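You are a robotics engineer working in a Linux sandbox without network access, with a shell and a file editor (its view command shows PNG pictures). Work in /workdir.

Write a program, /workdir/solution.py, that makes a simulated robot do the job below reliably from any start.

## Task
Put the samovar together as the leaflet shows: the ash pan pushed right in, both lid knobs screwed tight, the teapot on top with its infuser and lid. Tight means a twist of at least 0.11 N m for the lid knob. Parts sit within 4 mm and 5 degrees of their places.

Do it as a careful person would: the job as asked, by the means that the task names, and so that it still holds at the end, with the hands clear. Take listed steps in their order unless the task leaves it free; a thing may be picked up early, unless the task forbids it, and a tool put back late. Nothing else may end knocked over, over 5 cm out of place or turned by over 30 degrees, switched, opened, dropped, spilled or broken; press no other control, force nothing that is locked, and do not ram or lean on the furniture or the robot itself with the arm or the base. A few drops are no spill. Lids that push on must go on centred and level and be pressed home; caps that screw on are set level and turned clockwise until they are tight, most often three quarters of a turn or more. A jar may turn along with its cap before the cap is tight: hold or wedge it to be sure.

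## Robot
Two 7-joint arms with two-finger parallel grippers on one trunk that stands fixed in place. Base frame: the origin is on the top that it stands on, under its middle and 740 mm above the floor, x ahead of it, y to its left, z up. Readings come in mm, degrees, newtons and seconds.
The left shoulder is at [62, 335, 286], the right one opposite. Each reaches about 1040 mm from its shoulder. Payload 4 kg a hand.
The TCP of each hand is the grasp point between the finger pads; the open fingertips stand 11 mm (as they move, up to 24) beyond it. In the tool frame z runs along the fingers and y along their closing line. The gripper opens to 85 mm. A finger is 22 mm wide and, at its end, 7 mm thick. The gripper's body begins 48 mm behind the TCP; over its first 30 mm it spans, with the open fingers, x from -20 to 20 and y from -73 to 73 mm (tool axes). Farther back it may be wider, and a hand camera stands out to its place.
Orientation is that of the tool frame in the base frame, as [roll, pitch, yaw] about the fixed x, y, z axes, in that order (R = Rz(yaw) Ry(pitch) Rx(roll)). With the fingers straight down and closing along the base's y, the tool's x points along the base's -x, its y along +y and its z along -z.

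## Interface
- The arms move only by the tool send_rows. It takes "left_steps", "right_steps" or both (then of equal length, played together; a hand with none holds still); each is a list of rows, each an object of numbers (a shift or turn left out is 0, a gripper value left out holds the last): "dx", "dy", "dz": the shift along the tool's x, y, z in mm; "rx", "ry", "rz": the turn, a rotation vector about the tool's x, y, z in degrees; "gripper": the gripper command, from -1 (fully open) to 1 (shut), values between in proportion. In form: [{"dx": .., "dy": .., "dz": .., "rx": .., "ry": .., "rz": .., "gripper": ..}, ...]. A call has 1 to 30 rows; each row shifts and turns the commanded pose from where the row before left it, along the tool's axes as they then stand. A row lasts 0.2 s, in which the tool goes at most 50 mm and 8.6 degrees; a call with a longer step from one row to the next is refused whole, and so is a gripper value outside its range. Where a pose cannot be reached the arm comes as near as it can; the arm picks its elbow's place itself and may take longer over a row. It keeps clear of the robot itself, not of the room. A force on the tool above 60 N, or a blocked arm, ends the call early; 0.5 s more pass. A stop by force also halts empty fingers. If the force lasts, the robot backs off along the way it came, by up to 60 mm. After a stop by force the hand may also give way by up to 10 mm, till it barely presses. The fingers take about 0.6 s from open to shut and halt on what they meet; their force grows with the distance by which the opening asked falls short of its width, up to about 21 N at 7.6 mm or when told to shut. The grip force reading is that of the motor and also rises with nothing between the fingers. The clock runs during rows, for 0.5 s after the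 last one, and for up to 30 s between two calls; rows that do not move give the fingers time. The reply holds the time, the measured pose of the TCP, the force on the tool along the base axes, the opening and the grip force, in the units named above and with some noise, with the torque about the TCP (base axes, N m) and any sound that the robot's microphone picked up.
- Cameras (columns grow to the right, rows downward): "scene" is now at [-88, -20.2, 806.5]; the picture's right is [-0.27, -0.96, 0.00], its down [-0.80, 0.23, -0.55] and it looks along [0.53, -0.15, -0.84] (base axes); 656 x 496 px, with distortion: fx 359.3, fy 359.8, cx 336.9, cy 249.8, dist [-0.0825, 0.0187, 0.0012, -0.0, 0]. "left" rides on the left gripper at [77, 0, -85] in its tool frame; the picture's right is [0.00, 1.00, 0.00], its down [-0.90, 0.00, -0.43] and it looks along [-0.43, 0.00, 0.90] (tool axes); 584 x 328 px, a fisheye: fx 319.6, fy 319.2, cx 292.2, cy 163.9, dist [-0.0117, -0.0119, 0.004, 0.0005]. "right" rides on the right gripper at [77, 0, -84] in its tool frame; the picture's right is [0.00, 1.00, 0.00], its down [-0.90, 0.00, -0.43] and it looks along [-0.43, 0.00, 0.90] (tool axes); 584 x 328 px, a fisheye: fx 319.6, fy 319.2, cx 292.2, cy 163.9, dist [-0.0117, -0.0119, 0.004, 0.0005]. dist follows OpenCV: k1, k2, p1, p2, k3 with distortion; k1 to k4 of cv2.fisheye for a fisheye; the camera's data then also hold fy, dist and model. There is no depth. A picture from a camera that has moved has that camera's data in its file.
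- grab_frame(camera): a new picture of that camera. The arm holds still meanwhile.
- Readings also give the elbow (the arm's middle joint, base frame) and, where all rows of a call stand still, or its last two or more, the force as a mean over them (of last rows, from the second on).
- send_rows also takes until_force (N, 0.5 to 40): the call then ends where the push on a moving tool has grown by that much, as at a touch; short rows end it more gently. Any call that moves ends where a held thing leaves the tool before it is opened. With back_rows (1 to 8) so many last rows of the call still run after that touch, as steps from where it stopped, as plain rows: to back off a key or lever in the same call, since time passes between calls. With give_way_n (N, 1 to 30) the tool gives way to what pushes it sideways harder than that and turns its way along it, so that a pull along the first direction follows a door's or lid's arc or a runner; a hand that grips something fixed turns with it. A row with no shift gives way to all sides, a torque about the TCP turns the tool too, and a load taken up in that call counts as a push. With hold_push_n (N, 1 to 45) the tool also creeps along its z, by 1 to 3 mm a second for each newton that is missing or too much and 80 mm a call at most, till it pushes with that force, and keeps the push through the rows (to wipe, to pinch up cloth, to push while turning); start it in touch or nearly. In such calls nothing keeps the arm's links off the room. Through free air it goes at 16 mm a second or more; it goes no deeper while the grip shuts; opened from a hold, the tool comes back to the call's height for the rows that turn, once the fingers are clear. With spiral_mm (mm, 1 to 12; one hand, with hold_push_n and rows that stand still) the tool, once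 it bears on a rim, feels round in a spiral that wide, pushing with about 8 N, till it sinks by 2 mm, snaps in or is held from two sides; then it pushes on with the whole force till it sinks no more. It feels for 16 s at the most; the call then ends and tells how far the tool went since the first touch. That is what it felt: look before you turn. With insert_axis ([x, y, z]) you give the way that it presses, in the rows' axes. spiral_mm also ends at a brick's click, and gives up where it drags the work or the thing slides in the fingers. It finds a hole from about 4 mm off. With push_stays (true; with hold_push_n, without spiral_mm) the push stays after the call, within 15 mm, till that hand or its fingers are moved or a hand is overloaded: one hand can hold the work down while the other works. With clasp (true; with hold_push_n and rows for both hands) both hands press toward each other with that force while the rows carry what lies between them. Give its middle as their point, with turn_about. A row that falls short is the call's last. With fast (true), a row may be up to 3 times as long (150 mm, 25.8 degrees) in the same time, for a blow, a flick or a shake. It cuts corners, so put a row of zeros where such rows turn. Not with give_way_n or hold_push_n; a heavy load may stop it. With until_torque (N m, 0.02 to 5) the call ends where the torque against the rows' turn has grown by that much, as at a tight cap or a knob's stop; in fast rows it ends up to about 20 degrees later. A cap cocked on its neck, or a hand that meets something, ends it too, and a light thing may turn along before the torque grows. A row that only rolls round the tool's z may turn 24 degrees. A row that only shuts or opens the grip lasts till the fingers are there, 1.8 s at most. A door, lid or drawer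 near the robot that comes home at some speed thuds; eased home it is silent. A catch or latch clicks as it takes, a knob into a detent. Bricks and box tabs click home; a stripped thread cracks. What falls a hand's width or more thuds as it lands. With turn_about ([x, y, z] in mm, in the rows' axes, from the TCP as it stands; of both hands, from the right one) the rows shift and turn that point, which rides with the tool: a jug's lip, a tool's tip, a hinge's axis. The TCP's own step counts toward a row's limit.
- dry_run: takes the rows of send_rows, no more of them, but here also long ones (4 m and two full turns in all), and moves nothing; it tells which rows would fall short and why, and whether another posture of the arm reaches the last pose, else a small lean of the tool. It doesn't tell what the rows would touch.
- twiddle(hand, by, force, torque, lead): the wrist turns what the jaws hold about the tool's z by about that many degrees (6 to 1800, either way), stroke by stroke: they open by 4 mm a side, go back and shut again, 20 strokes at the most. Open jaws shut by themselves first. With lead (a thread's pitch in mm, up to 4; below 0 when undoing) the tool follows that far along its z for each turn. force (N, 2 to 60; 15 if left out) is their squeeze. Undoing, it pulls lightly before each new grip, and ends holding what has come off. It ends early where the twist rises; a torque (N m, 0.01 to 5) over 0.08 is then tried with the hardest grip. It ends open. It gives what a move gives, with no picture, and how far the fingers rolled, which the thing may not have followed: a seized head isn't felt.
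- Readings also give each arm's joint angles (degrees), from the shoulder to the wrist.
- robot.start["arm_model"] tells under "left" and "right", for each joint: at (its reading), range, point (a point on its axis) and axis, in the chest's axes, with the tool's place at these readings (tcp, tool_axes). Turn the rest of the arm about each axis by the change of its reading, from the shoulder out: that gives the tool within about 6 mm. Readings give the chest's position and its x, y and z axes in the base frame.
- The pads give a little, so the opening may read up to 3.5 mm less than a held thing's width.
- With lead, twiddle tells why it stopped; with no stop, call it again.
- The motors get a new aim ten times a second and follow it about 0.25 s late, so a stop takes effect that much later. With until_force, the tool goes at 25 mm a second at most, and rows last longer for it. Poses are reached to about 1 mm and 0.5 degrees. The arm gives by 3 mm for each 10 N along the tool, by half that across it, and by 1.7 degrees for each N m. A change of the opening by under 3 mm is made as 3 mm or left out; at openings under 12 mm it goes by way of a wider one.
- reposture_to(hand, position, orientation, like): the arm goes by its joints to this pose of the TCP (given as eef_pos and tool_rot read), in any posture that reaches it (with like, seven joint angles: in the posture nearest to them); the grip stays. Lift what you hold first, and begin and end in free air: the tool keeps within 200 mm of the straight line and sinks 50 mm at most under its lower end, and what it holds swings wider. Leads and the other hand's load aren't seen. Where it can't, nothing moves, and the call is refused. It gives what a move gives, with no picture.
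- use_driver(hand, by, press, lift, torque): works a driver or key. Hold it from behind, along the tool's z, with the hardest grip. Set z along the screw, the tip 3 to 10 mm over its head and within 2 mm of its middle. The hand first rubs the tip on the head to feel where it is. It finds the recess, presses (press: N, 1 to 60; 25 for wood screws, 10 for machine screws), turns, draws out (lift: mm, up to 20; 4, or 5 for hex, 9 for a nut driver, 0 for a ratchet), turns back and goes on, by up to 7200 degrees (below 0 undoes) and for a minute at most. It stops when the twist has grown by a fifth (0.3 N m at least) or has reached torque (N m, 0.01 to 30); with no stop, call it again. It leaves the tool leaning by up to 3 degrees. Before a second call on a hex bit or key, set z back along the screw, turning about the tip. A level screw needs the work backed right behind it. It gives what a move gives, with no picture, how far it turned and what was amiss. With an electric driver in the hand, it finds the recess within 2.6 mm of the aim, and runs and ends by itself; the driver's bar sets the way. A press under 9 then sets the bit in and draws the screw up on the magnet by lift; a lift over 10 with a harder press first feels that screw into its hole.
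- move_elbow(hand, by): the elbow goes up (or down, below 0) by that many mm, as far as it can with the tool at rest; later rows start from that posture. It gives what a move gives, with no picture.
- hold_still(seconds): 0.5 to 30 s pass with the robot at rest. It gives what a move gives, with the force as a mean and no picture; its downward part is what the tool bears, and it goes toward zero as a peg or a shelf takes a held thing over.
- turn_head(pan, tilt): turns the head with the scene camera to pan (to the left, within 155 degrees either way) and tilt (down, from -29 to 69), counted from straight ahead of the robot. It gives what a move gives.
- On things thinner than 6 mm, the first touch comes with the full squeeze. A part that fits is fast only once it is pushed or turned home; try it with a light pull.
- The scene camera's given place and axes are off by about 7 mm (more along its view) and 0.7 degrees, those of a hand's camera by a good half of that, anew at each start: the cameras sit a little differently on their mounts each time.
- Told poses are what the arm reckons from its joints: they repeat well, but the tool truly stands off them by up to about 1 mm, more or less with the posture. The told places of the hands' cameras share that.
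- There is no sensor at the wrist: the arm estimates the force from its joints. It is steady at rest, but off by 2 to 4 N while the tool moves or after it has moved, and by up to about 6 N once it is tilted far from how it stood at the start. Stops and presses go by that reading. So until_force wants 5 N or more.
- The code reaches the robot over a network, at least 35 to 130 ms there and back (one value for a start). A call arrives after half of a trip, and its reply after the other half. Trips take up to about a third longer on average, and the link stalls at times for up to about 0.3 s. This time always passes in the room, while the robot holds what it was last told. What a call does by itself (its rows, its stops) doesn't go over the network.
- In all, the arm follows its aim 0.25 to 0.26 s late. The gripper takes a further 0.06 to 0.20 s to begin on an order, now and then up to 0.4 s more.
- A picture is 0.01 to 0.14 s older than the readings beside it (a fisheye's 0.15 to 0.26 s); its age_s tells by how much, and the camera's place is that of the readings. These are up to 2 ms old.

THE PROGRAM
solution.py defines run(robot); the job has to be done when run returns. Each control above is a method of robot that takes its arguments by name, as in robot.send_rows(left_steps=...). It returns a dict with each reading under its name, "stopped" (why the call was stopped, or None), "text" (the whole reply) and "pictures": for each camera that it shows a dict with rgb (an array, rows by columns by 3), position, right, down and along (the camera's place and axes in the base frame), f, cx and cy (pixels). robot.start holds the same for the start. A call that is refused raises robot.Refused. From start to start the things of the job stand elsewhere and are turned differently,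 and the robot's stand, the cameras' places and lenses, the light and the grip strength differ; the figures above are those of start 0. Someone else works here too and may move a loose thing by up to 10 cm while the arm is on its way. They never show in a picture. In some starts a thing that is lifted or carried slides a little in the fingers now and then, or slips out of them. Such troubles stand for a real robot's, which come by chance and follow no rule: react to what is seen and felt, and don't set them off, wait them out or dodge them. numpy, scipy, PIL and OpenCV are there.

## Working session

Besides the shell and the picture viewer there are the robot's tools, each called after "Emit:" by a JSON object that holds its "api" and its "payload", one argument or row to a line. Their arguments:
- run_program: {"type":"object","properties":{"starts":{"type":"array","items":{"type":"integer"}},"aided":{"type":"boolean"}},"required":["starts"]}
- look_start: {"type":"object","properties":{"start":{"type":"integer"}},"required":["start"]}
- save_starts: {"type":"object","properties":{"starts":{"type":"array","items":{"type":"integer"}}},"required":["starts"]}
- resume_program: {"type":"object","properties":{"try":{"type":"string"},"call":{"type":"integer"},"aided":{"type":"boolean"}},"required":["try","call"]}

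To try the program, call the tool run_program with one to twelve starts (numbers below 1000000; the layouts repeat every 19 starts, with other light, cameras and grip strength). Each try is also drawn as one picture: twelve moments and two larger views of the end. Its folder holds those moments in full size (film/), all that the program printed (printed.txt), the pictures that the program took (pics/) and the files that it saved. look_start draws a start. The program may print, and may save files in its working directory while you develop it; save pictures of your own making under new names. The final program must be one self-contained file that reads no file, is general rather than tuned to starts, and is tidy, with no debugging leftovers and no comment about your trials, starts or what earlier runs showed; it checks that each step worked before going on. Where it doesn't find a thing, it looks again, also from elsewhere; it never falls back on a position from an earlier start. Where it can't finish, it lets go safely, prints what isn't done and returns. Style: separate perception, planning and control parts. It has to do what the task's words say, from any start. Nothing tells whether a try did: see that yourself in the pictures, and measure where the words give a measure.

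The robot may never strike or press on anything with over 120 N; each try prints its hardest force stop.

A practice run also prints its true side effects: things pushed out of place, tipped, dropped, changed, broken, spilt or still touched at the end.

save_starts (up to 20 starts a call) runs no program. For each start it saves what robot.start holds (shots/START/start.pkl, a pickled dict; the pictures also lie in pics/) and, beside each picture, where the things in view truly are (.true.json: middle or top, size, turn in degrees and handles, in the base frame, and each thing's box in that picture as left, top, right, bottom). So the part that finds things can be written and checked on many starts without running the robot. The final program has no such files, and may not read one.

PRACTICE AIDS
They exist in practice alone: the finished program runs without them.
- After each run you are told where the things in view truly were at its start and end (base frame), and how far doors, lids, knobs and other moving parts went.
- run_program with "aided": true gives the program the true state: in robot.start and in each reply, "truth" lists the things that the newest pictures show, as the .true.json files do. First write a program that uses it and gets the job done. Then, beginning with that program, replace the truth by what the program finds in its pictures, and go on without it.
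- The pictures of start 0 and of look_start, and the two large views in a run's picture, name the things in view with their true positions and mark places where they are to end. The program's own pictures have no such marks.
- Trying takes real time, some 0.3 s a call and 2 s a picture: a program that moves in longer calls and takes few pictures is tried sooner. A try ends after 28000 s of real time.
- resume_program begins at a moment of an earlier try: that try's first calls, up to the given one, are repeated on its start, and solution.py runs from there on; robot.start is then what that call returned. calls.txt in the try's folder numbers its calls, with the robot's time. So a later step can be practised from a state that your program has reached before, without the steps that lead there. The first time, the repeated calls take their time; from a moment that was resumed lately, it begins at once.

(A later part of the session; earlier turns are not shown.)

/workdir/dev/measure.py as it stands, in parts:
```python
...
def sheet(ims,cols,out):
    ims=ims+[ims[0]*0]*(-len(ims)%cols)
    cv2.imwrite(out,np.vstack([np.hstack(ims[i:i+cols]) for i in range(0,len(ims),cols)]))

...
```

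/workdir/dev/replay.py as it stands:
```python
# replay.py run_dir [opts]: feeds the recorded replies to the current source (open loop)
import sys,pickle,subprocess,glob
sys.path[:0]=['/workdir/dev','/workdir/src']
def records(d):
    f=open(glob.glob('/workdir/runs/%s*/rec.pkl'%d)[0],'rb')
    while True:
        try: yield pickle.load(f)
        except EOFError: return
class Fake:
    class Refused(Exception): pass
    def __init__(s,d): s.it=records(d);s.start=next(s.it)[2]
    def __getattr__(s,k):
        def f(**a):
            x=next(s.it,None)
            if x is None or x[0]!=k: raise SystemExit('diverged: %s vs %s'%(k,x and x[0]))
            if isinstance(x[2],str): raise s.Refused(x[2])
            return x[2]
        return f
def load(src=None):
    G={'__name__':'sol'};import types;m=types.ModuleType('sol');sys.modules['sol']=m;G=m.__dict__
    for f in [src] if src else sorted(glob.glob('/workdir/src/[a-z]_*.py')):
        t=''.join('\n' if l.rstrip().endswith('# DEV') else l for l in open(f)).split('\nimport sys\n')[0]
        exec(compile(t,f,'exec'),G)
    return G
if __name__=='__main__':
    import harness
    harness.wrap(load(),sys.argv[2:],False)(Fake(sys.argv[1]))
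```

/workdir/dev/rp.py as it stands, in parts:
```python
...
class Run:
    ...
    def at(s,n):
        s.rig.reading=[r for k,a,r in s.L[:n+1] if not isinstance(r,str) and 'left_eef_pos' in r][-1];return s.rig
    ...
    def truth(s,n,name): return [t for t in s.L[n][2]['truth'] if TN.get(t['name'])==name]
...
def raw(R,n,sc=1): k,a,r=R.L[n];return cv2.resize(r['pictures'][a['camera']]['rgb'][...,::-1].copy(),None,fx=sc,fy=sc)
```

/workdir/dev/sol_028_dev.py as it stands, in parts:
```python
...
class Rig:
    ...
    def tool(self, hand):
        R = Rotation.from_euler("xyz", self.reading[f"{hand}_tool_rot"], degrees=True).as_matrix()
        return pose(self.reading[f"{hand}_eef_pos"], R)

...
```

Emit:
{"api": "run_program", "payload": {
  "starts": [242,1030,1013,1050,1036,1029,1068,1067,1044,1057,1074,1042],
  "aided": true
}}

```text
start 242: the program ran to its end; ended at 1051 s after 519 calls; force stops 0; side effects: none; picture: runs/045_start242/film.png
truly, at the start (base frame, mm): samovar boiler middle [304.0, 195.0, 90.0], turned 48.0 degrees; ash pan middle [497.0, 165.0, 14.0], turned 166.0 degrees; tap handle middle [304.0, -191.0, 24.0], turned -176.0 degrees; charcoal insert middle [163.0, 289.0, 51.0], turned 26.0 degrees; boiler lid middle [164.0, -38.0, 16.0], turned -48.0 degrees; teapot ring middle [778.0, 384.0, 16.0], turned -97.0 degrees; enamel teapot middle [455.0, 390.0, 36.0], turned 56.0 degrees; tea infuser middle [557.0, 331.0, 26.0], turned 159.0 degrees; teapot lid middle [657.0, 325.0, 16.0], turned 142.0 degrees; lid knob middle [362.0, -120.0, 11.0], turned 63.0 degrees; lid knob middle [390.0, 13.0, 11.0], turned 21.0 degrees; samovar leaflet middle [223.0, 586.0, 133.0], turned 48.0 degrees; small parts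 block middle [317.0, -70.0, 15.0], turned 58.0 degrees
truly, at the end (base frame, mm): samovar boiler middle [235.0, 177.0, 90.0], turned 50.0 degrees; ash pan middle [309.0, 171.0, 29.0], turned 49.0 degrees; tap handle middle [185.0, 118.0, 90.0], turned 51.0 degrees; boiler lid middle [262.0, 210.0, 170.0], turned -131.0 degrees; teapot ring middle [263.0, 211.0, 200.0], turned 101.0 degrees; enamel teapot middle [262.0, 211.0, 246.0], turned 51.0 degrees; tea infuser middle [263.0, 210.0, 268.0], turned 132.0 degrees; teapot lid middle [262.0, 211.0, 303.0], turned 114.0 degrees; lid knob middle [298.0, 251.0, 192.0], turned -88.0 degrees; lid knob middle [226.0, 168.0, 192.0], turned -110.0 degrees; samovar leaflet middle [223.0, 586.0, 133.0], turned 48.0 degrees
48 (left hand): the held thing left the tool; the comma
55 the pan lies otherwise than planned
105 the samovar is not where it was
105 the fingers did not get hold of the boiler's rim
118 (right hand): the held thing left the tool; the comm
257 in row 3 (right hand): the held thing left the tool;
273 (right hand): the held thing left the tool; the comm
519 The samovar is assembled.
519 END real 2703 s

start 1030: the program ran to its end; ended at 900 s after 437 calls; force stops 0; side effects: none; picture: runs/045_start1030/film.png
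truly, at the start (base frame, mm): samovar boiler middle [325.0, 202.0, 90.0], turned 46.0 degrees; ash pan middle [580.0, 89.0, 14.0], turned -125.0 degrees; tap handle middle [220.0, -15.0, 24.0], turned -149.0 degrees; charcoal insert middle [514.0, -49.0, 51.0], turned -23.0 degrees; boiler lid middle [138.0, -122.0, 16.0], turned 56.0 degrees; teapot ring middle [714.0, 192.0, 16.0], turned 125.0 degrees; enamel teapot middle [638.0, 438.0, 36.0], turned 88.0 degrees; tea infuser middle [504.0, 315.0, 26.0], turned 94.0 degrees; teapot lid middle [812.0, 306.0, 16.0], turned 21.0 degrees; lid knob middle [352.0, 1.0, 27.0], turned -95.0 degrees; lid knob middle [443.0, -16.0, 11.0], turned 41.0 degrees; samovar leaflet middle [398.0, 598.0, 133.0], turned 51.0 degrees; small parts block middle [349.0, -13.0, 15.0], turned 45.0 degrees
truly, at the end (base frame, mm): samovar boiler middle [321.0, 205.0, 90.0], turned 47.0 degrees; ash pan middle [395.0, 195.0, 29.0], turned 47.0 degrees; tap handle middle [268.0, 149.0, 90.0], turned -133.0 degrees; boiler lid middle [351.0, 237.0, 170.0], turned 47.0 degrees; teapot ring middle [350.0, 236.0, 200.0], turned 127.0 degrees; enamel teapot middle [350.0, 236.0, 246.0], turned 47.0 degrees; tea infuser middle [350.0, 236.0, 268.0], turned 80.0 degrees; teapot lid middle [349.0, 236.0, 303.0], turned 8.0 degrees; lid knob middle [313.0, 196.0, 192.0], turned -43.0 degrees; samovar leaflet middle [398.0, 598.0, 133.0], turned 51.0 degrees
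437 The samovar is assembled.
437 END real 2345 s

start 1013: the program ran to its end; ended at 1085 s after 528 calls; force stops 0; side effects: none; picture: runs/045_start1013/film.png
truly, at the start (base frame, mm): samovar boiler middle [160.0, 114.0, 90.0], turned 13.0 degrees; ash pan middle [469.0, 111.0, 14.0], turned -179.0 degrees; tap handle middle [420.0, -143.0, 24.0], turned -103.0 degrees; charcoal insert middle [348.0, -13.0, 51.0], turned 141.0 degrees; boiler lid middle [23.0, -180.0, 16.0], turned 42.0 degrees; teapot ring middle [602.0, 69.0, 16.0], turned 63.0 degrees; enamel teapot middle [450.0, 283.0, 36.0], turned 40.0 degrees; tea infuser middle [534.0, 198.0, 26.0], turned 62.0 degrees; teapot lid middle [708.0, 308.0, 16.0], turned -33.0 degrees; lid knob middle [219.0, -109.0, 27.0], turned 98.0 degrees; lid knob middle [380.0, -234.0, 11.0], turned 29.0 degrees; samovar leaflet middle [374.0, 519.0, 133.0], turned 40.0 degrees; small parts block middle [256.0, -114.0, 15.0], turned 14.0 degrees
truly, at the end (base frame, mm): samovar boiler middle [240.0, 141.0, 90.0], turned -29.0 degrees; ash pan middle [248.0, 67.0, 29.0], turned -29.0 degrees; tap handle middle [173.0, 179.0, 90.0], turned -29.0 degrees; boiler lid middle [276.0, 119.0, 170.0], turned 151.0 degrees; teapot ring middle [277.0, 120.0, 200.0], turned 19.0 degrees; enamel teapot middle [277.0, 119.0, 246.0], turned -30.0 degrees; tea infuser middle [278.0, 120.0, 268.0], turned 47.0 degrees; teapot lid middle [279.0, 120.0, 303.0], turned -77.0 degrees; lid knob middle [324.0, 92.0, 192.0], turned -45.0 degrees; lid knob middle [228.0, 146.0, 192.0], turned -38.0 degrees; samovar leaflet middle [374.0, 519.0, 133.0], turned 40.0 degrees
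324 there is no way to bring the knob 2 to its seat
345 the knob is not where it was
520 there is no way to bring the handle to its seat
528 The samovar is assembled.
528 END real 2730 s

start 1050: the program ran to its end; ended at 865 s after 427 calls; force stops 0; side effects: none; picture: runs/045_start1050/film.png
truly, at the start (base frame, mm): samovar boiler middle [369.0, 15.0, 90.0], turned -73.0 degrees; ash pan middle [427.0, -182.0, 14.0], turned -46.0 degrees; tap handle middle [444.0, -320.0, 24.0], turned 16.0 degrees; charcoal insert middle [233.0, -137.0, 51.0], turned -169.0 degrees; boiler lid middle [49.0, -173.0, 16.0], turned 10.0 degrees; teapot ring middle [596.0, -266.0, 16.0], turned 149.0 degrees; enamel teapot middle [837.0, -145.0, 36.0], turned -44.0 degrees; tea infuser middle [699.0, -93.0, 26.0], turned 2.0 degrees; teapot lid middle [700.0, -279.0, 16.0], turned -56.0 degrees; lid knob middle [224.0, -368.0, 11.0], turned 173.0 degrees; lid knob middle [282.0, -374.0, 11.0], turned -150.0 degrees; small parts block middle [213.0, -309.0, 15.0], turned 4.0 degrees; samovar leaflet middle [601.0, 294.0, 133.0], turned 1.0 degrees
truly, at the end (base frame, mm): samovar boiler middle [308.0, 1.0, 90.0], turned -73.0 degrees; ash pan middle [262.0, -58.0, 29.0], turned -73.0 degrees; tap handle middle [285.0, 75.0, 90.0], turned 107.0 degrees; charcoal insert middle [320.0, -40.0, 141.0], turned -151.0 degrees; boiler lid middle [321.0, -39.0, 170.0], turned 106.0 degrees; teapot ring middle [321.0, -39.0, 200.0], turned -164.0 degrees; enamel teapot middle [321.0, -40.0, 246.0], turned -73.0 degrees; tea infuser middle [321.0, -40.0, 268.0], turned 50.0 degrees; teapot lid middle [321.0, -40.0, 303.0], turned -9.0 degrees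; lid knob middle [306.0, 14.0, 192.0], turned -7.0 degrees; lid knob middle [336.0, -92.0, 192.0], turned -20.0 degrees; samovar leaflet middle [601.0, 294.0, 133.0], turned 1.0 degrees
31 the samovar is not where it was
31 the fingers did not get hold of the boiler's rim
427 The samovar is assembled.
427 END real 2304 s

start 1036: the program ran to its end; ended at 981 s after 471 calls; force stops 0; side effects: none; picture: runs/045_start1036/film.png
truly, at the start (base frame, mm): samovar boiler middle [388.0, 167.0, 90.0], turned 55.0 degrees; ash pan middle [636.0, 157.0, 14.0], turned 23.0 degrees; tap handle middle [536.0, 97.0, 24.0], turned -161.0 degrees; charcoal insert middle [255.0, 53.0, 51.0], turned -17.0 degrees; boiler lid middle [115.0, -106.0, 16.0], turned -152.0 degrees; teapot ring middle [537.0, 321.0, 16.0], turned -83.0 degrees; enamel teapot middle [635.0, 601.0, 36.0], turned 62.0 degrees; tea infuser middle [642.0, 443.0, 26.0], turned 79.0 degrees; teapot lid middle [792.0, 409.0, 16.0], turned -57.0 degrees; lid knob middle [426.0, -138.0, 11.0], turned -76.0 degrees; lid knob middle [476.0, -75.0, 11.0], turned -92.0 degrees; small parts block middle [388.0, -103.0, 15.0], turned 49.0 degrees; samovar leaflet middle [366.0, 616.0, 133.0], turned 58.0 degrees
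truly, at the end (base frame, mm): samovar boiler middle [408.0, 172.0, 90.0], turned 80.0 degrees; ash pan middle [475.0, 204.0, 30.0], turned 80.0 degrees; tap handle middle [395.0, 96.0, 90.0], turned -96.0 degrees; boiler lid middle [413.0, 214.0, 170.0], turned -100.0 degrees; teapot ring middle [415.0, 214.0, 200.0], turned -92.0 degrees; enamel teapot middle [415.0, 214.0, 246.0], turned 80.0 degrees; tea infuser middle [415.0, 214.0, 268.0], turned 54.0 degrees; teapot lid middle [416.0, 214.0, 303.0], turned -111.0 degrees; lid knob middle [404.0, 160.0, 192.0], turned -50.0 degrees; lid knob middle [422.0, 268.0, 192.0], turned -40.0 degrees; samovar leaflet middle [366.0, 616.0, 133.0], turned 58.0 degrees
230 the samovar is not where it was
471 The samovar is assembled.
471 END real 2532 s

start 1029: the program ran to its end; ended at 836 s after 419 calls; force stops 0; side effects: none; picture: runs/045_start1029/film.png
truly, at the start (base frame, mm): samovar boiler middle [326.0, 169.0, 90.0], turned -50.0 degrees; ash pan middle [579.0, 186.0, 14.0], turned 94.0 degrees; tap handle middle [448.0, -163.0, 24.0], turned 45.0 degrees; charcoal insert middle [580.0, 2.0, 51.0], turned -67.0 degrees; boiler lid middle [174.0, -61.0, 16.0], turned -10.0 degrees; teapot ring middle [397.0, 334.0, 16.0], turned -63.0 degrees; enamel teapot middle [592.0, 421.0, 36.0], turned 142.0 degrees; tea infuser middle [654.0, 254.0, 26.0], turned 46.0 degrees; teapot lid middle [520.0, 315.0, 16.0], turned 166.0 degrees; lid knob middle [358.0, -99.0, 11.0], turned 56.0 degrees; lid knob middle [484.0, 8.0, 11.0], turned 77.0 degrees; samovar leaflet middle [293.0, 567.0, 133.0], turned 61.0 degrees; small parts block middle [409.0, -146.0, 15.0], turned 48.0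 degrees
truly, at the end (base frame, mm): samovar boiler middle [334.0, 174.0, 90.0], turned -50.0 degrees; ash pan middle [315.0, 102.0, 29.0], turned -50.0 degrees; tap handle middle [286.0, 234.0, 90.0], turned 130.0 degrees; boiler lid middle [360.0, 140.0, 170.0], turned -52.0 degrees; teapot ring middle [362.0, 140.0, 200.0], turned -84.0 degrees; enamel teapot middle [362.0, 140.0, 246.0], turned -50.0 degrees; tea infuser middle [362.0, 139.0, 268.0], turned 10.0 degrees; teapot lid middle [362.0, 139.0, 303.0], turned 130.0 degrees; lid knob middle [326.0, 183.0, 192.0], turned -45.0 degrees; lid knob middle [394.0, 97.0, 192.0], turned 144.0 degrees; samovar leaflet middle [293.0, 567.0, 133.0], turned 61.0 degrees
419 The samovar is assembled.
419 END real 2252 s

start 1068: the program ran to its end; ended at 924 s after 454 calls; force stops 0; side effects: none; picture: runs/045_start1068/film.png
truly, at the start (base frame, mm): samovar boiler middle [325.0, 202.0, 90.0], turned 46.0 degrees; ash pan middle [580.0, 89.0, 14.0], turned -125.0 degrees; tap handle middle [220.0, -15.0, 24.0], turned -149.0 degrees; charcoal insert middle [514.0, -49.0, 51.0], turned -23.0 degrees; boiler lid middle [138.0, -122.0, 16.0], turned 56.0 degrees; teapot ring middle [714.0, 192.0, 16.0], turned 125.0 degrees; enamel teapot middle [638.0, 438.0, 36.0], turned 88.0 degrees; tea infuser middle [504.0, 315.0, 26.0], turned 94.0 degrees; teapot lid middle [812.0, 306.0, 16.0], turned 21.0 degrees; lid knob middle [352.0, 1.0, 27.0], turned -95.0 degrees; lid knob middle [443.0, -16.0, 11.0], turned 41.0 degrees; samovar leaflet middle [398.0, 598.0, 133.0], turned 51.0 degrees; small parts block middle [349.0, -13.0, 15.0], turned 45.0 degrees
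truly, at the end (base frame, mm): samovar boiler middle [322.0, 205.0, 90.0], turned 47.0 degrees; ash pan middle [396.0, 194.0, 29.0], turned 46.0 degrees; tap handle middle [269.0, 148.0, 90.0], turned -133.0 degrees; boiler lid middle [352.0, 235.0, 170.0], turned 46.0 degrees; teapot ring middle [352.0, 235.0, 200.0], turned 138.0 degrees; enamel teapot middle [352.0, 235.0, 246.0], turned 47.0 degrees; tea infuser middle [352.0, 235.0, 268.0], turned 79.0 degrees; teapot lid middle [352.0, 235.0, 303.0], turned 8.0 degrees; lid knob middle [313.0, 196.0, 192.0], turned -42.0 degrees; samovar leaflet middle [398.0, 598.0, 133.0], turned 51.0 degrees
340 in row 3 (left hand): the held thing left the tool; 
344 the ring slipped out
454 The samovar is assembled.
454 END real 2417 s

start 1067: the program ran to its end; ended at 1301 s after 550 calls; force stops 0; side effects: st teapot on the floor; picture: runs/045_start1067/film.png
truly, at the start (base frame, mm): samovar boiler middle [326.0, 169.0, 90.0], turned -50.0 degrees; ash pan middle [579.0, 186.0, 14.0], turned 94.0 degrees; tap handle middle [448.0, -163.0, 24.0], turned 45.0 degrees; charcoal insert middle [580.0, 2.0, 51.0], turned -67.0 degrees; boiler lid middle [174.0, -61.0, 16.0], turned -10.0 degrees; teapot ring middle [397.0, 334.0, 16.0], turned -63.0 degrees; enamel teapot middle [592.0, 421.0, 36.0], turned 142.0 degrees; tea infuser middle [654.0, 254.0, 26.0], turned 46.0 degrees; teapot lid middle [520.0, 315.0, 16.0], turned 166.0 degrees; lid knob middle [358.0, -99.0, 11.0], turned 56.0 degrees; lid knob middle [484.0, 8.0, 11.0], turned 77.0 degrees; small parts block middle [409.0, -146.0, 15.0], turned 48.0 degrees; samovar leaflet middle [293.0, 567.0, 133.0], turned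 61.0 degrees
truly, at the end (base frame, mm): samovar boiler middle [337.0, 176.0, 90.0], turned -50.0 degrees; ash pan middle [318.0, 104.0, 29.0], turned -50.0 degrees; tap handle middle [288.0, 235.0, 90.0], turned 128.0 degrees; charcoal insert middle [364.0, 143.0, 141.0], turned -44.0 degrees; boiler lid middle [363.0, 143.0, 170.0], turned -51.0 degrees; teapot ring middle [364.0, 141.0, 200.0], turned -89.0 degrees; enamel teapot middle [799.0, -31.0, -704.0], turned 62.0 degrees; tea infuser middle [654.0, 254.0, 26.0], turned 46.0 degrees; teapot lid middle [520.0, 315.0, 16.0], turned 166.0 degrees; lid knob middle [328.0, 186.0, 192.0], turned -43.0 degrees; lid knob middle [397.0, 100.0, 192.0], turned 145.0 degrees; samovar leaflet middle [293.0, 567.0, 133.0], turned 61.0 degrees
102 the handle lies otherwise than planned
346 in row 3 (left hand): the held thing left the tool; 
356 the teapot has gone
388 the teapot does not find its seat
391 (right hand): the held thing left the tool; the comm
448 the teapot is nowhere on the table
452 the teapot is not at its seat
473 reposture_to was refused: it found no way there; not
490 the right arm finds no free way
493 reposture_to was refused: it found no way there; not
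534 no camera gets close enough
539 no camera gets close enough
540 no camera gets close enough
541 no camera gets close enough
542 no camera gets close enough
543 no camera gets close enough
544 no camera gets close enough
545 no camera gets close enough
546 no camera gets close enough
547 no camera gets close enough
548 no camera gets close enough
549 no camera gets close enough
550 Not done: teapot, infuser, potlid
550 END real 3227 s

start 1044: the program ran to its end; ended at 947 s after 455 calls; force stops 0; side effects: none; picture: runs/045_start1044/film.png
truly, at the start (base frame, mm): samovar boiler middle [257.0, 139.0, 90.0], turned 13.0 degrees; ash pan middle [562.0, 116.0, 14.0], turned 115.0 degrees; tap handle middle [353.0, -29.0, 24.0], turned -120.0 degrees; charcoal insert middle [453.0, -158.0, 51.0], turned 151.0 degrees; boiler lid middle [121.0, -73.0, 16.0], turned 138.0 degrees; teapot ring middle [819.0, 297.0, 16.0], turned 99.0 degrees; enamel teapot middle [522.0, 410.0, 36.0], turned -149.0 degrees; tea infuser middle [603.0, 337.0, 26.0], turned 147.0 degrees; teapot lid middle [671.0, 167.0, 16.0], turned -134.0 degrees; lid knob middle [385.0, -246.0, 11.0], turned 33.0 degrees; lid knob middle [398.0, -112.0, 33.0], turned 37.0 degrees; small parts block middle [351.0, -147.0, 15.0], turned 37.0 degrees; samovar leaflet middle [293.0, 543.0, 133.0], turned 44.0 degrees
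truly, at the end (base frame, mm): samovar boiler middle [255.0, 137.0, 90.0], turned 38.0 degrees; ash pan middle [327.0, 115.0, 29.0], turned 38.0 degrees; tap handle middle [195.0, 89.0, 90.0], turned -141.0 degrees; boiler lid middle [290.0, 163.0, 170.0], turned -139.0 degrees; teapot ring middle [289.0, 162.0, 200.0], turned -73.0 degrees; enamel teapot middle [290.0, 162.0, 246.0], turned 38.0 degrees; tea infuser middle [290.0, 163.0, 268.0], turned 110.0 degrees; teapot lid middle [289.0, 163.0, 303.0], turned -155.0 degrees; lid knob middle [249.0, 127.0, 192.0], turned 1.0 degrees; lid knob middle [332.0, 199.0, 192.0], turned -153.0 degrees; samovar leaflet middle [293.0, 543.0, 133.0], turned 44.0 degrees
93 the pan lies otherwise than planned
455 The samovar is assembled.
455 END real 2519 s

start 1057: the program ran to its end; ended at 999 s after 506 calls; force stops 0; side effects: none; picture: runs/045_start1057/film.png
truly, at the start (base frame, mm): samovar boiler middle [363.0, 177.0, 90.0], turned -47.0 degrees; ash pan middle [572.0, 60.0, 14.0], turned 76.0 degrees; tap handle middle [236.0, 10.0, 24.0], turned -7.0 degrees; charcoal insert middle [345.0, 22.0, 51.0], turned 145.0 degrees; boiler lid middle [72.0, -139.0, 16.0], turned -125.0 degrees; teapot ring middle [153.0, 192.0, 16.0], turned -20.0 degrees; enamel teapot middle [511.0, 316.0, 36.0], turned -49.0 degrees; tea infuser middle [564.0, 203.0, 26.0], turned -136.0 degrees; teapot lid middle [707.0, 425.0, 16.0], turned 155.0 degrees; lid knob middle [364.0, -248.0, 11.0], turned -74.0 degrees; lid knob middle [398.0, -144.0, 11.0], turned -40.0 degrees; small parts block middle [298.0, -198.0, 15.0], turned 43.0 degrees; samovar leaflet middle [360.0, 495.0, 133.0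], turned 44.0 degrees
truly, at the end (base frame, mm): samovar boiler middle [402.0, 223.0, 90.0], turned -71.0 degrees; ash pan middle [358.0, 163.0, 29.0], turned -71.0 degrees; tap handle middle [378.0, 296.0, 90.0], turned 107.0 degrees; boiler lid middle [416.0, 183.0, 170.0], turned -71.0 degrees; teapot ring middle [416.0, 182.0, 200.0], turned -46.0 degrees; enamel teapot middle [416.0, 182.0, 246.0], turned -71.0 degrees; tea infuser middle [417.0, 182.0, 268.0], turned -152.0 degrees; teapot lid middle [417.0, 182.0, 303.0], turned 128.0 degrees; lid knob middle [434.0, 131.0, 192.0], turned -47.0 degrees; lid knob middle [398.0, 235.0, 192.0], turned -141.0 degrees; samovar leaflet middle [360.0, 495.0, 133.0], turned 44.0 degrees
191 (left hand): the held thing left the tool; the comma
257 (left hand): the held thing left the tool; the comma
506 The samovar is assembled.
506 END real 2550 s

start 1074: the program ran to its end; ended at 1059 s after 502 calls; force stops 0; side effects: none; picture: runs/045_start1074/film.png
truly, at the start (base frame, mm): samovar boiler middle [388.0, 167.0, 90.0], turned 55.0 degrees; ash pan middle [636.0, 157.0, 14.0], turned 23.0 degrees; tap handle middle [536.0, 97.0, 24.0], turned -161.0 degrees; charcoal insert middle [255.0, 53.0, 51.0], turned -17.0 degrees; boiler lid middle [115.0, -106.0, 16.0], turned -152.0 degrees; teapot ring middle [537.0, 321.0, 16.0], turned -83.0 degrees; enamel teapot middle [635.0, 601.0, 36.0], turned 62.0 degrees; tea infuser middle [642.0, 443.0, 26.0], turned 79.0 degrees; teapot lid middle [791.0, 409.0, 16.0], turned -57.0 degrees; lid knob middle [426.0, -138.0, 11.0], turned -76.0 degrees; lid knob middle [476.0, -75.0, 11.0], turned -92.0 degrees; small parts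 block middle [388.0, -102.0, 15.0], turned 49.0 degrees; samovar leaflet middle [365.0, 616.0, 133.0], turned 58.0 degrees
truly, at the end (base frame, mm): samovar boiler middle [399.0, 160.0, 90.0], turned 79.0 degrees; ash pan middle [467.0, 190.0, 30.0], turned 79.0 degrees; tap handle middle [385.0, 84.0, 90.0], turned -101.0 degrees; boiler lid middle [407.0, 203.0, 170.0], turned -100.0 degrees; teapot ring middle [406.0, 202.0, 200.0], turned -108.0 degrees; enamel teapot middle [406.0, 201.0, 246.0], turned 79.0 degrees; tea infuser middle [407.0, 202.0, 268.0], turned 53.0 degrees; teapot lid middle [406.0, 201.0, 303.0], turned 141.0 degrees; lid knob middle [397.0, 149.0, 192.0], turned -49.0 degrees; lid knob middle [416.0, 257.0, 192.0], turned -76.0 degrees; samovar leaflet middle [365.0, 616.0, 133.0], turned 58.0 degrees
289 (left hand): the held thing left the tool; the comma
470 (left hand): the held thing left the tool; the comma
502 The samovar is assembled.
502 END real 2672 s

start 1042: the program ran to its end; ended at 857 s after 440 calls; force stops 0; side effects: none; picture: runs/045_start1042/film.png
truly, at the start (base frame, mm): samovar boiler middle [272.0, 172.0, 90.0], turned 141.0 degrees; ash pan middle [450.0, 226.0, 14.0], turned -19.0 degrees; tap handle middle [474.0, 111.0, 24.0], turned -25.0 degrees; charcoal insert middle [448.0, -14.0, 51.0], turned -99.0 degrees; boiler lid middle [104.0, -140.0, 16.0], turned -66.0 degrees; teapot ring middle [648.0, 210.0, 16.0], turned 88.0 degrees; enamel teapot middle [502.0, 505.0, 36.0], turned -124.0 degrees; tea infuser middle [612.0, 326.0, 26.0], turned 108.0 degrees; teapot lid middle [749.0, 422.0, 16.0], turned -145.0 degrees; lid knob middle [252.0, -46.0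, 11.0], turned -80.0 degrees; lid knob middle [345.0, 15.0, 11.0], turned 156.0 degrees; samovar leaflet middle [251.0, 638.0, 133.0], turned 59.0 degrees; small parts block middle [317.0, -81.0, 15.0], turned 50.0 degrees
truly, at the end (base frame, mm): samovar boiler middle [268.0, 166.0, 90.0], turned 141.0 degrees; ash pan middle [274.0, 240.0, 30.0], turned 141.0 degrees; tap handle middle [328.0, 118.0, 90.0], turned -40.0 degrees; boiler lid middle [237.0, 193.0, 170.0], turned -39.0 degrees; teapot ring middle [235.0, 193.0, 200.0], turned 78.0 degrees; enamel teapot middle [235.0, 193.0, 246.0], turned 141.0 degrees; tea infuser middle [235.0, 193.0, 268.0], turned 68.0 degrees; teapot lid middle [235.0, 193.0, 303.0], turned 176.0 degrees; lid knob middle [194.0, 227.0, 192.0], turned -24.0 degrees; lid knob middle [280.0, 159.0, 192.0], turned -97.0 degrees; samovar leaflet middle [251.0, 638.0, 133.0], turned 59.0 degrees
358 the teapot lies otherwise than planned
440 The samovar is assembled.
440 END real 2295 s
```

```bash
cd /workdir; cp solution.py dev/sol_045_dev.py; W=200 dev/log 045_start1067 335 396 | grep -v "repo\|changed \[\] missing"
```

```text
[335 t724] TAKE teapot left seat lean 0 w 51.6 cost 13 [-10. 39. 0. 80. -0. 62. -103.] [32. 7. 0. 96. -0. 77. 49.]
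[340 t732] send left at [593.5 419.9 110.] err [0.6 -0.6 -0.] F [-0.5 -0.2 1.5] op 65.7 
[341 t732] measure teapot [593.9 420.2 35.7] 1.00/0.76/0.98 1.00/0.72/0.97 <teapot [1.9 -0.8 -0.3] yaw 0.5 tilt 0.0/0>
[343 t734] send left at [593.3 420.7 82.1] err [0.3 -0.2 0.1] F [0.2 1. 0.5] op 65.7 
[346 t738] send left at [593.2 420.5 152.3] err [0.2 -0.4 0.3] F [0. 0.3 0.3] op 0.0 stopped in row 3 (left hand): the held thing left the tool; the comman 
[346 t738] Trouble: stopped in row 3 (left hand): the held thing left the tool; the commanded pose is now the measured one
[347 t739] STATE teapot
[348 t739] review scene changed ['teapot 97'] missing []
[348 t739] TAKE teapot right seat lean 60 w 51.6 cost 86 [80. 58. 12. 71. 50. 30. 90.] [73. 12. 0. 124. 111. 30. -132.]
[356 t763] Trouble: the teapot has gone
[356 t763] STATE teapot
[357 t763] LOOK AT [640. 465. 12.]
[362 t782] review left changed ['teapot 7'] missing []
[362 t782] TAKE teapot right seat lean -60 w 51.6 cost 111 [77. 60. 0. 77. 88. 39. -121.] [86. 25. 0. 103. 73. 62. 59.]
[371 t820] send right at [449.3 359.7 53.1] err [0.2 -0.6 -0.3] F [0.6 0. 0.6] op 65.7 
[372 t820] measure teapot [505.9 386.8 39.] 1.00/0.62/0.98 1.00/0.67/0.98 <teapot [-0.1 -2.2 -0.] yaw -0.3 tilt 113.3/113>
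[374 t823] send right at [468.9 369.2 35.6] err [-0.4 -0.1 0.1] F [2.3 0.1 2.9] op 65.7 
[382 t840] in fingers teapot [0. 0. 0. 0. -0. 0.] 0.97/0.05/0.37 op 50.5 <teapot [-34.4 -4. -18.1] yaw 15.6 tilt 0.1/74>
[382 t840] samovar moved [-0.61 0.76 0.9] 0.00/0.00/0.00 <boiler [0.3 -2.1 -0.] yaw 0.7 tilt 0.0/0> <lid est-true [0.3 -0. 0.1] yaw -0.9 tilt 0.0/0>
[383 t842] send right at [351.2 139.4 296.3] err [0.1 -0.1 -0.4] F [-0.6 -1.3 -1.] op 50.5 
[384 t842] in fingers teapot [0. 0. 0. 0. -0. 0.] 0.97/0.04/0.33 op 50.5 <teapot [-33.8 -5.2 -17.7] yaw 15.7 tilt 0.1/74>
[384 t842] samovar moved [-0.54 -0.78 -1.47] 0.00/0.00/0.00 <boiler [0.2 -1.5 -0.] yaw -0.8 tilt 0.0/0> <lid est-true [-0.6 -0.1 0.1] yaw -0.9 tilt 0.0/0>
[385 t844] send right at [349.9 140.3 294.] err [-0.2 0.6 0.3] F [1.4 -0.6 -0.1] op 50.5 
[386 t846] send right at [349.8 139.8 278.9] err [-0.3 0.1 -0.1] F [1.2 -0.1 -0.1] op 50.5 
[387 t846] in fingers teapot [0. 0. 0. 0. -0. 0.] 0.97/0.04/0.25 op 50.5 <teapot [-34.3 -3.2 -18.2] yaw 15.1 tilt 0.1/74>
[388 t849] Trouble: the teapot does not find its seat
[390 t852] send right at [350.9 138.3 359.7] err [-0.4 -0.5 -0.6] F [-1. -0.4 -0.7] op 50.5 
[391 t854] Trouble: stopped (right hand): the held thing left the tool; the commanded pose is now the measured one
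[394 t859] sight samovar scene True 0.74/0.90/0.89 <boiler [1.7 0. -0.] yaw -0.2 tilt 0.0/0>
[394 t859] LOOK AT [365.6 143.74 216.]
```

```bash
cd /workdir; cat > dev/track.py <<'E'
# track.py RUN hand name a b
from rp import *
R=Run(sys.argv[1]);h=sys.argv[2]
for n in range(int(sys.argv[4]),int(sys.argv[5])+1):
    k,ar,r=R.L[n]
    if isinstance(r,str) or k=='grab_frame': print(n,k);continue
    T=R.at(n).tool(h)
    print(n,k[:6],'t%.1f'%r['time_s'],T[:3,3].round(),'z',T[:3,2],'y',T[:3,1],'op',r[h+'_opening'],r[h+'_grasp_force'],r[h+'_contact_force'],[(t['centre'],t['tilt']) for t in R.truth(n,sys.argv[3])])
E
dev/py dev/track.py 045_start1067 right teapot 374 392; cat > /tmp/a.py <<'E'
from rp import *
R=Run('045_start1067')
sheet([raw(R,n) for n in (356,372,382,387)],2)
E
dev/py /tmp/a.py
```

```text
374 send_r t822.6 [469. 369.  36.] z [ 0.72  0.34 -0.6 ] y [ 0.45 -0.89  0.03] op 65.7 0.0 [2.3, 0.1, 2.9] [([506.0, 389.0, 39.0], 113)]
375 send_r t824.3 [469. 369.  36.] z [ 0.72  0.34 -0.6 ] y [ 0.45 -0.89  0.03] op 52.1 29.6 [2.6, 0.7, 2.8] [([509.0, 389.0, 39.0], 113)]
376 send_r t825.5 [468. 369.  51.] z [ 0.72  0.34 -0.6 ] y [ 0.45 -0.89  0.03] op 52.1 29.3 [0.9, -0.6, -0.2] [([511.0, 390.0, 41.0], 89)]
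377 send_r t826.8 [469. 369. 105.] z [ 0.72  0.34 -0.6 ] y [ 0.45 -0.89  0.03] op 51.5 28.7 [1.5, -2.0, -2.4] [([487.0, 374.0, 62.0], 7)]
378 repost t830.8 [427. 317. 215.] z [ 0.78  0.28 -0.56] y [ 0.62 -0.27  0.73] op 51.5 28.9 [1.3, 0.4, -0.1] [([461.0, 306.0, 184.0], 51)]
379 repost t834.5 [386. 239. 306.] z [ 0.82  0.22 -0.52] y [0.3  0.61 0.73] op 50.5 24.9 [1.8, 1.4, 0.8] [([432.0, 244.0, 283.0], 67)]
380 repost t838.1 [351. 139. 375.] z [ 0.85  0.14 -0.5 ] y [-0.17  0.99 -0.  ] op 50.5 25.4 [1.3, 0.5, -1.2] [([398.0, 146.0, 354.0], 74)]
381 repost t839.6 [352. 139. 315.] z [ 0.85  0.14 -0.5 ] y [-0.17  0.99 -0.  ] op 50.5 25.3 [0.2, 0.8, -0.6] [([399.0, 146.0, 294.0], 74)]
382 grab_frame
383 send_r t842.0 [351. 139. 296.] z [ 0.85  0.16 -0.5 ] y [-0.19  0.98  0.  ] op 50.5 24.9 [-0.6, -1.3, -1.0] [([398.0, 147.0, 275.0], 74)]
384 grab_frame
385 send_r t844.0 [350. 140. 294.] z [ 0.85  0.14 -0.5 ] y [-0.16  0.99  0.  ] op 50.5 24.8 [1.4, -0.6, -0.1] [([397.0, 147.0, 273.0], 74)]
386 send_r t846.5 [350. 140. 279.] z [ 0.85  0.14 -0.5 ] y [-0.16  0.99  0.  ] op 50.5 25.4 [1.2, -0.1, -0.1] [([397.0, 146.0, 258.0], 74)]
387 grab_frame
388 send_r t848.6 [350. 140. 294.] z [ 0.85  0.14 -0.5 ] y [-0.16  0.99  0.  ] op 50.5 25.0 [-0.1, 0.9, 0.1] [([397.0, 146.0, 273.0], 74)]
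389 send_r t849.4 [351. 138. 315.] z [ 0.86  0.15 -0.5 ] y [-0.17  0.99  0.  ] op 50.5 25.2 [-0.9, 1.0, -0.3] [([398.0, 146.0, 294.0], 74)]
390 send_r t851.8 [351. 138. 360.] z [ 0.85  0.14 -0.5 ] y [-0.17  0.99  0.  ] op 50.5 24.9 [-1.0, -0.4, -0.7] [([398.0, 146.0, 339.0], 74)]
391 repost t853.9 [484. -45. 367.] z [ 0.67 -0.31 -0.67] y [0.44 0.9  0.02] op 0.0 15.2 [-0.3, 0.2, 1.2] [([624.0, -119.0, -29.0], 89)]
392 repost t856.4 [ 508. -305.  382.] z [ 0.13 -0.41 -0.9 ] y [0.96 0.26 0.02] op 0.0 15.5 [1.2, 0.0, 1.8] [([803.0, -28.0, -701.0], 8)]
```

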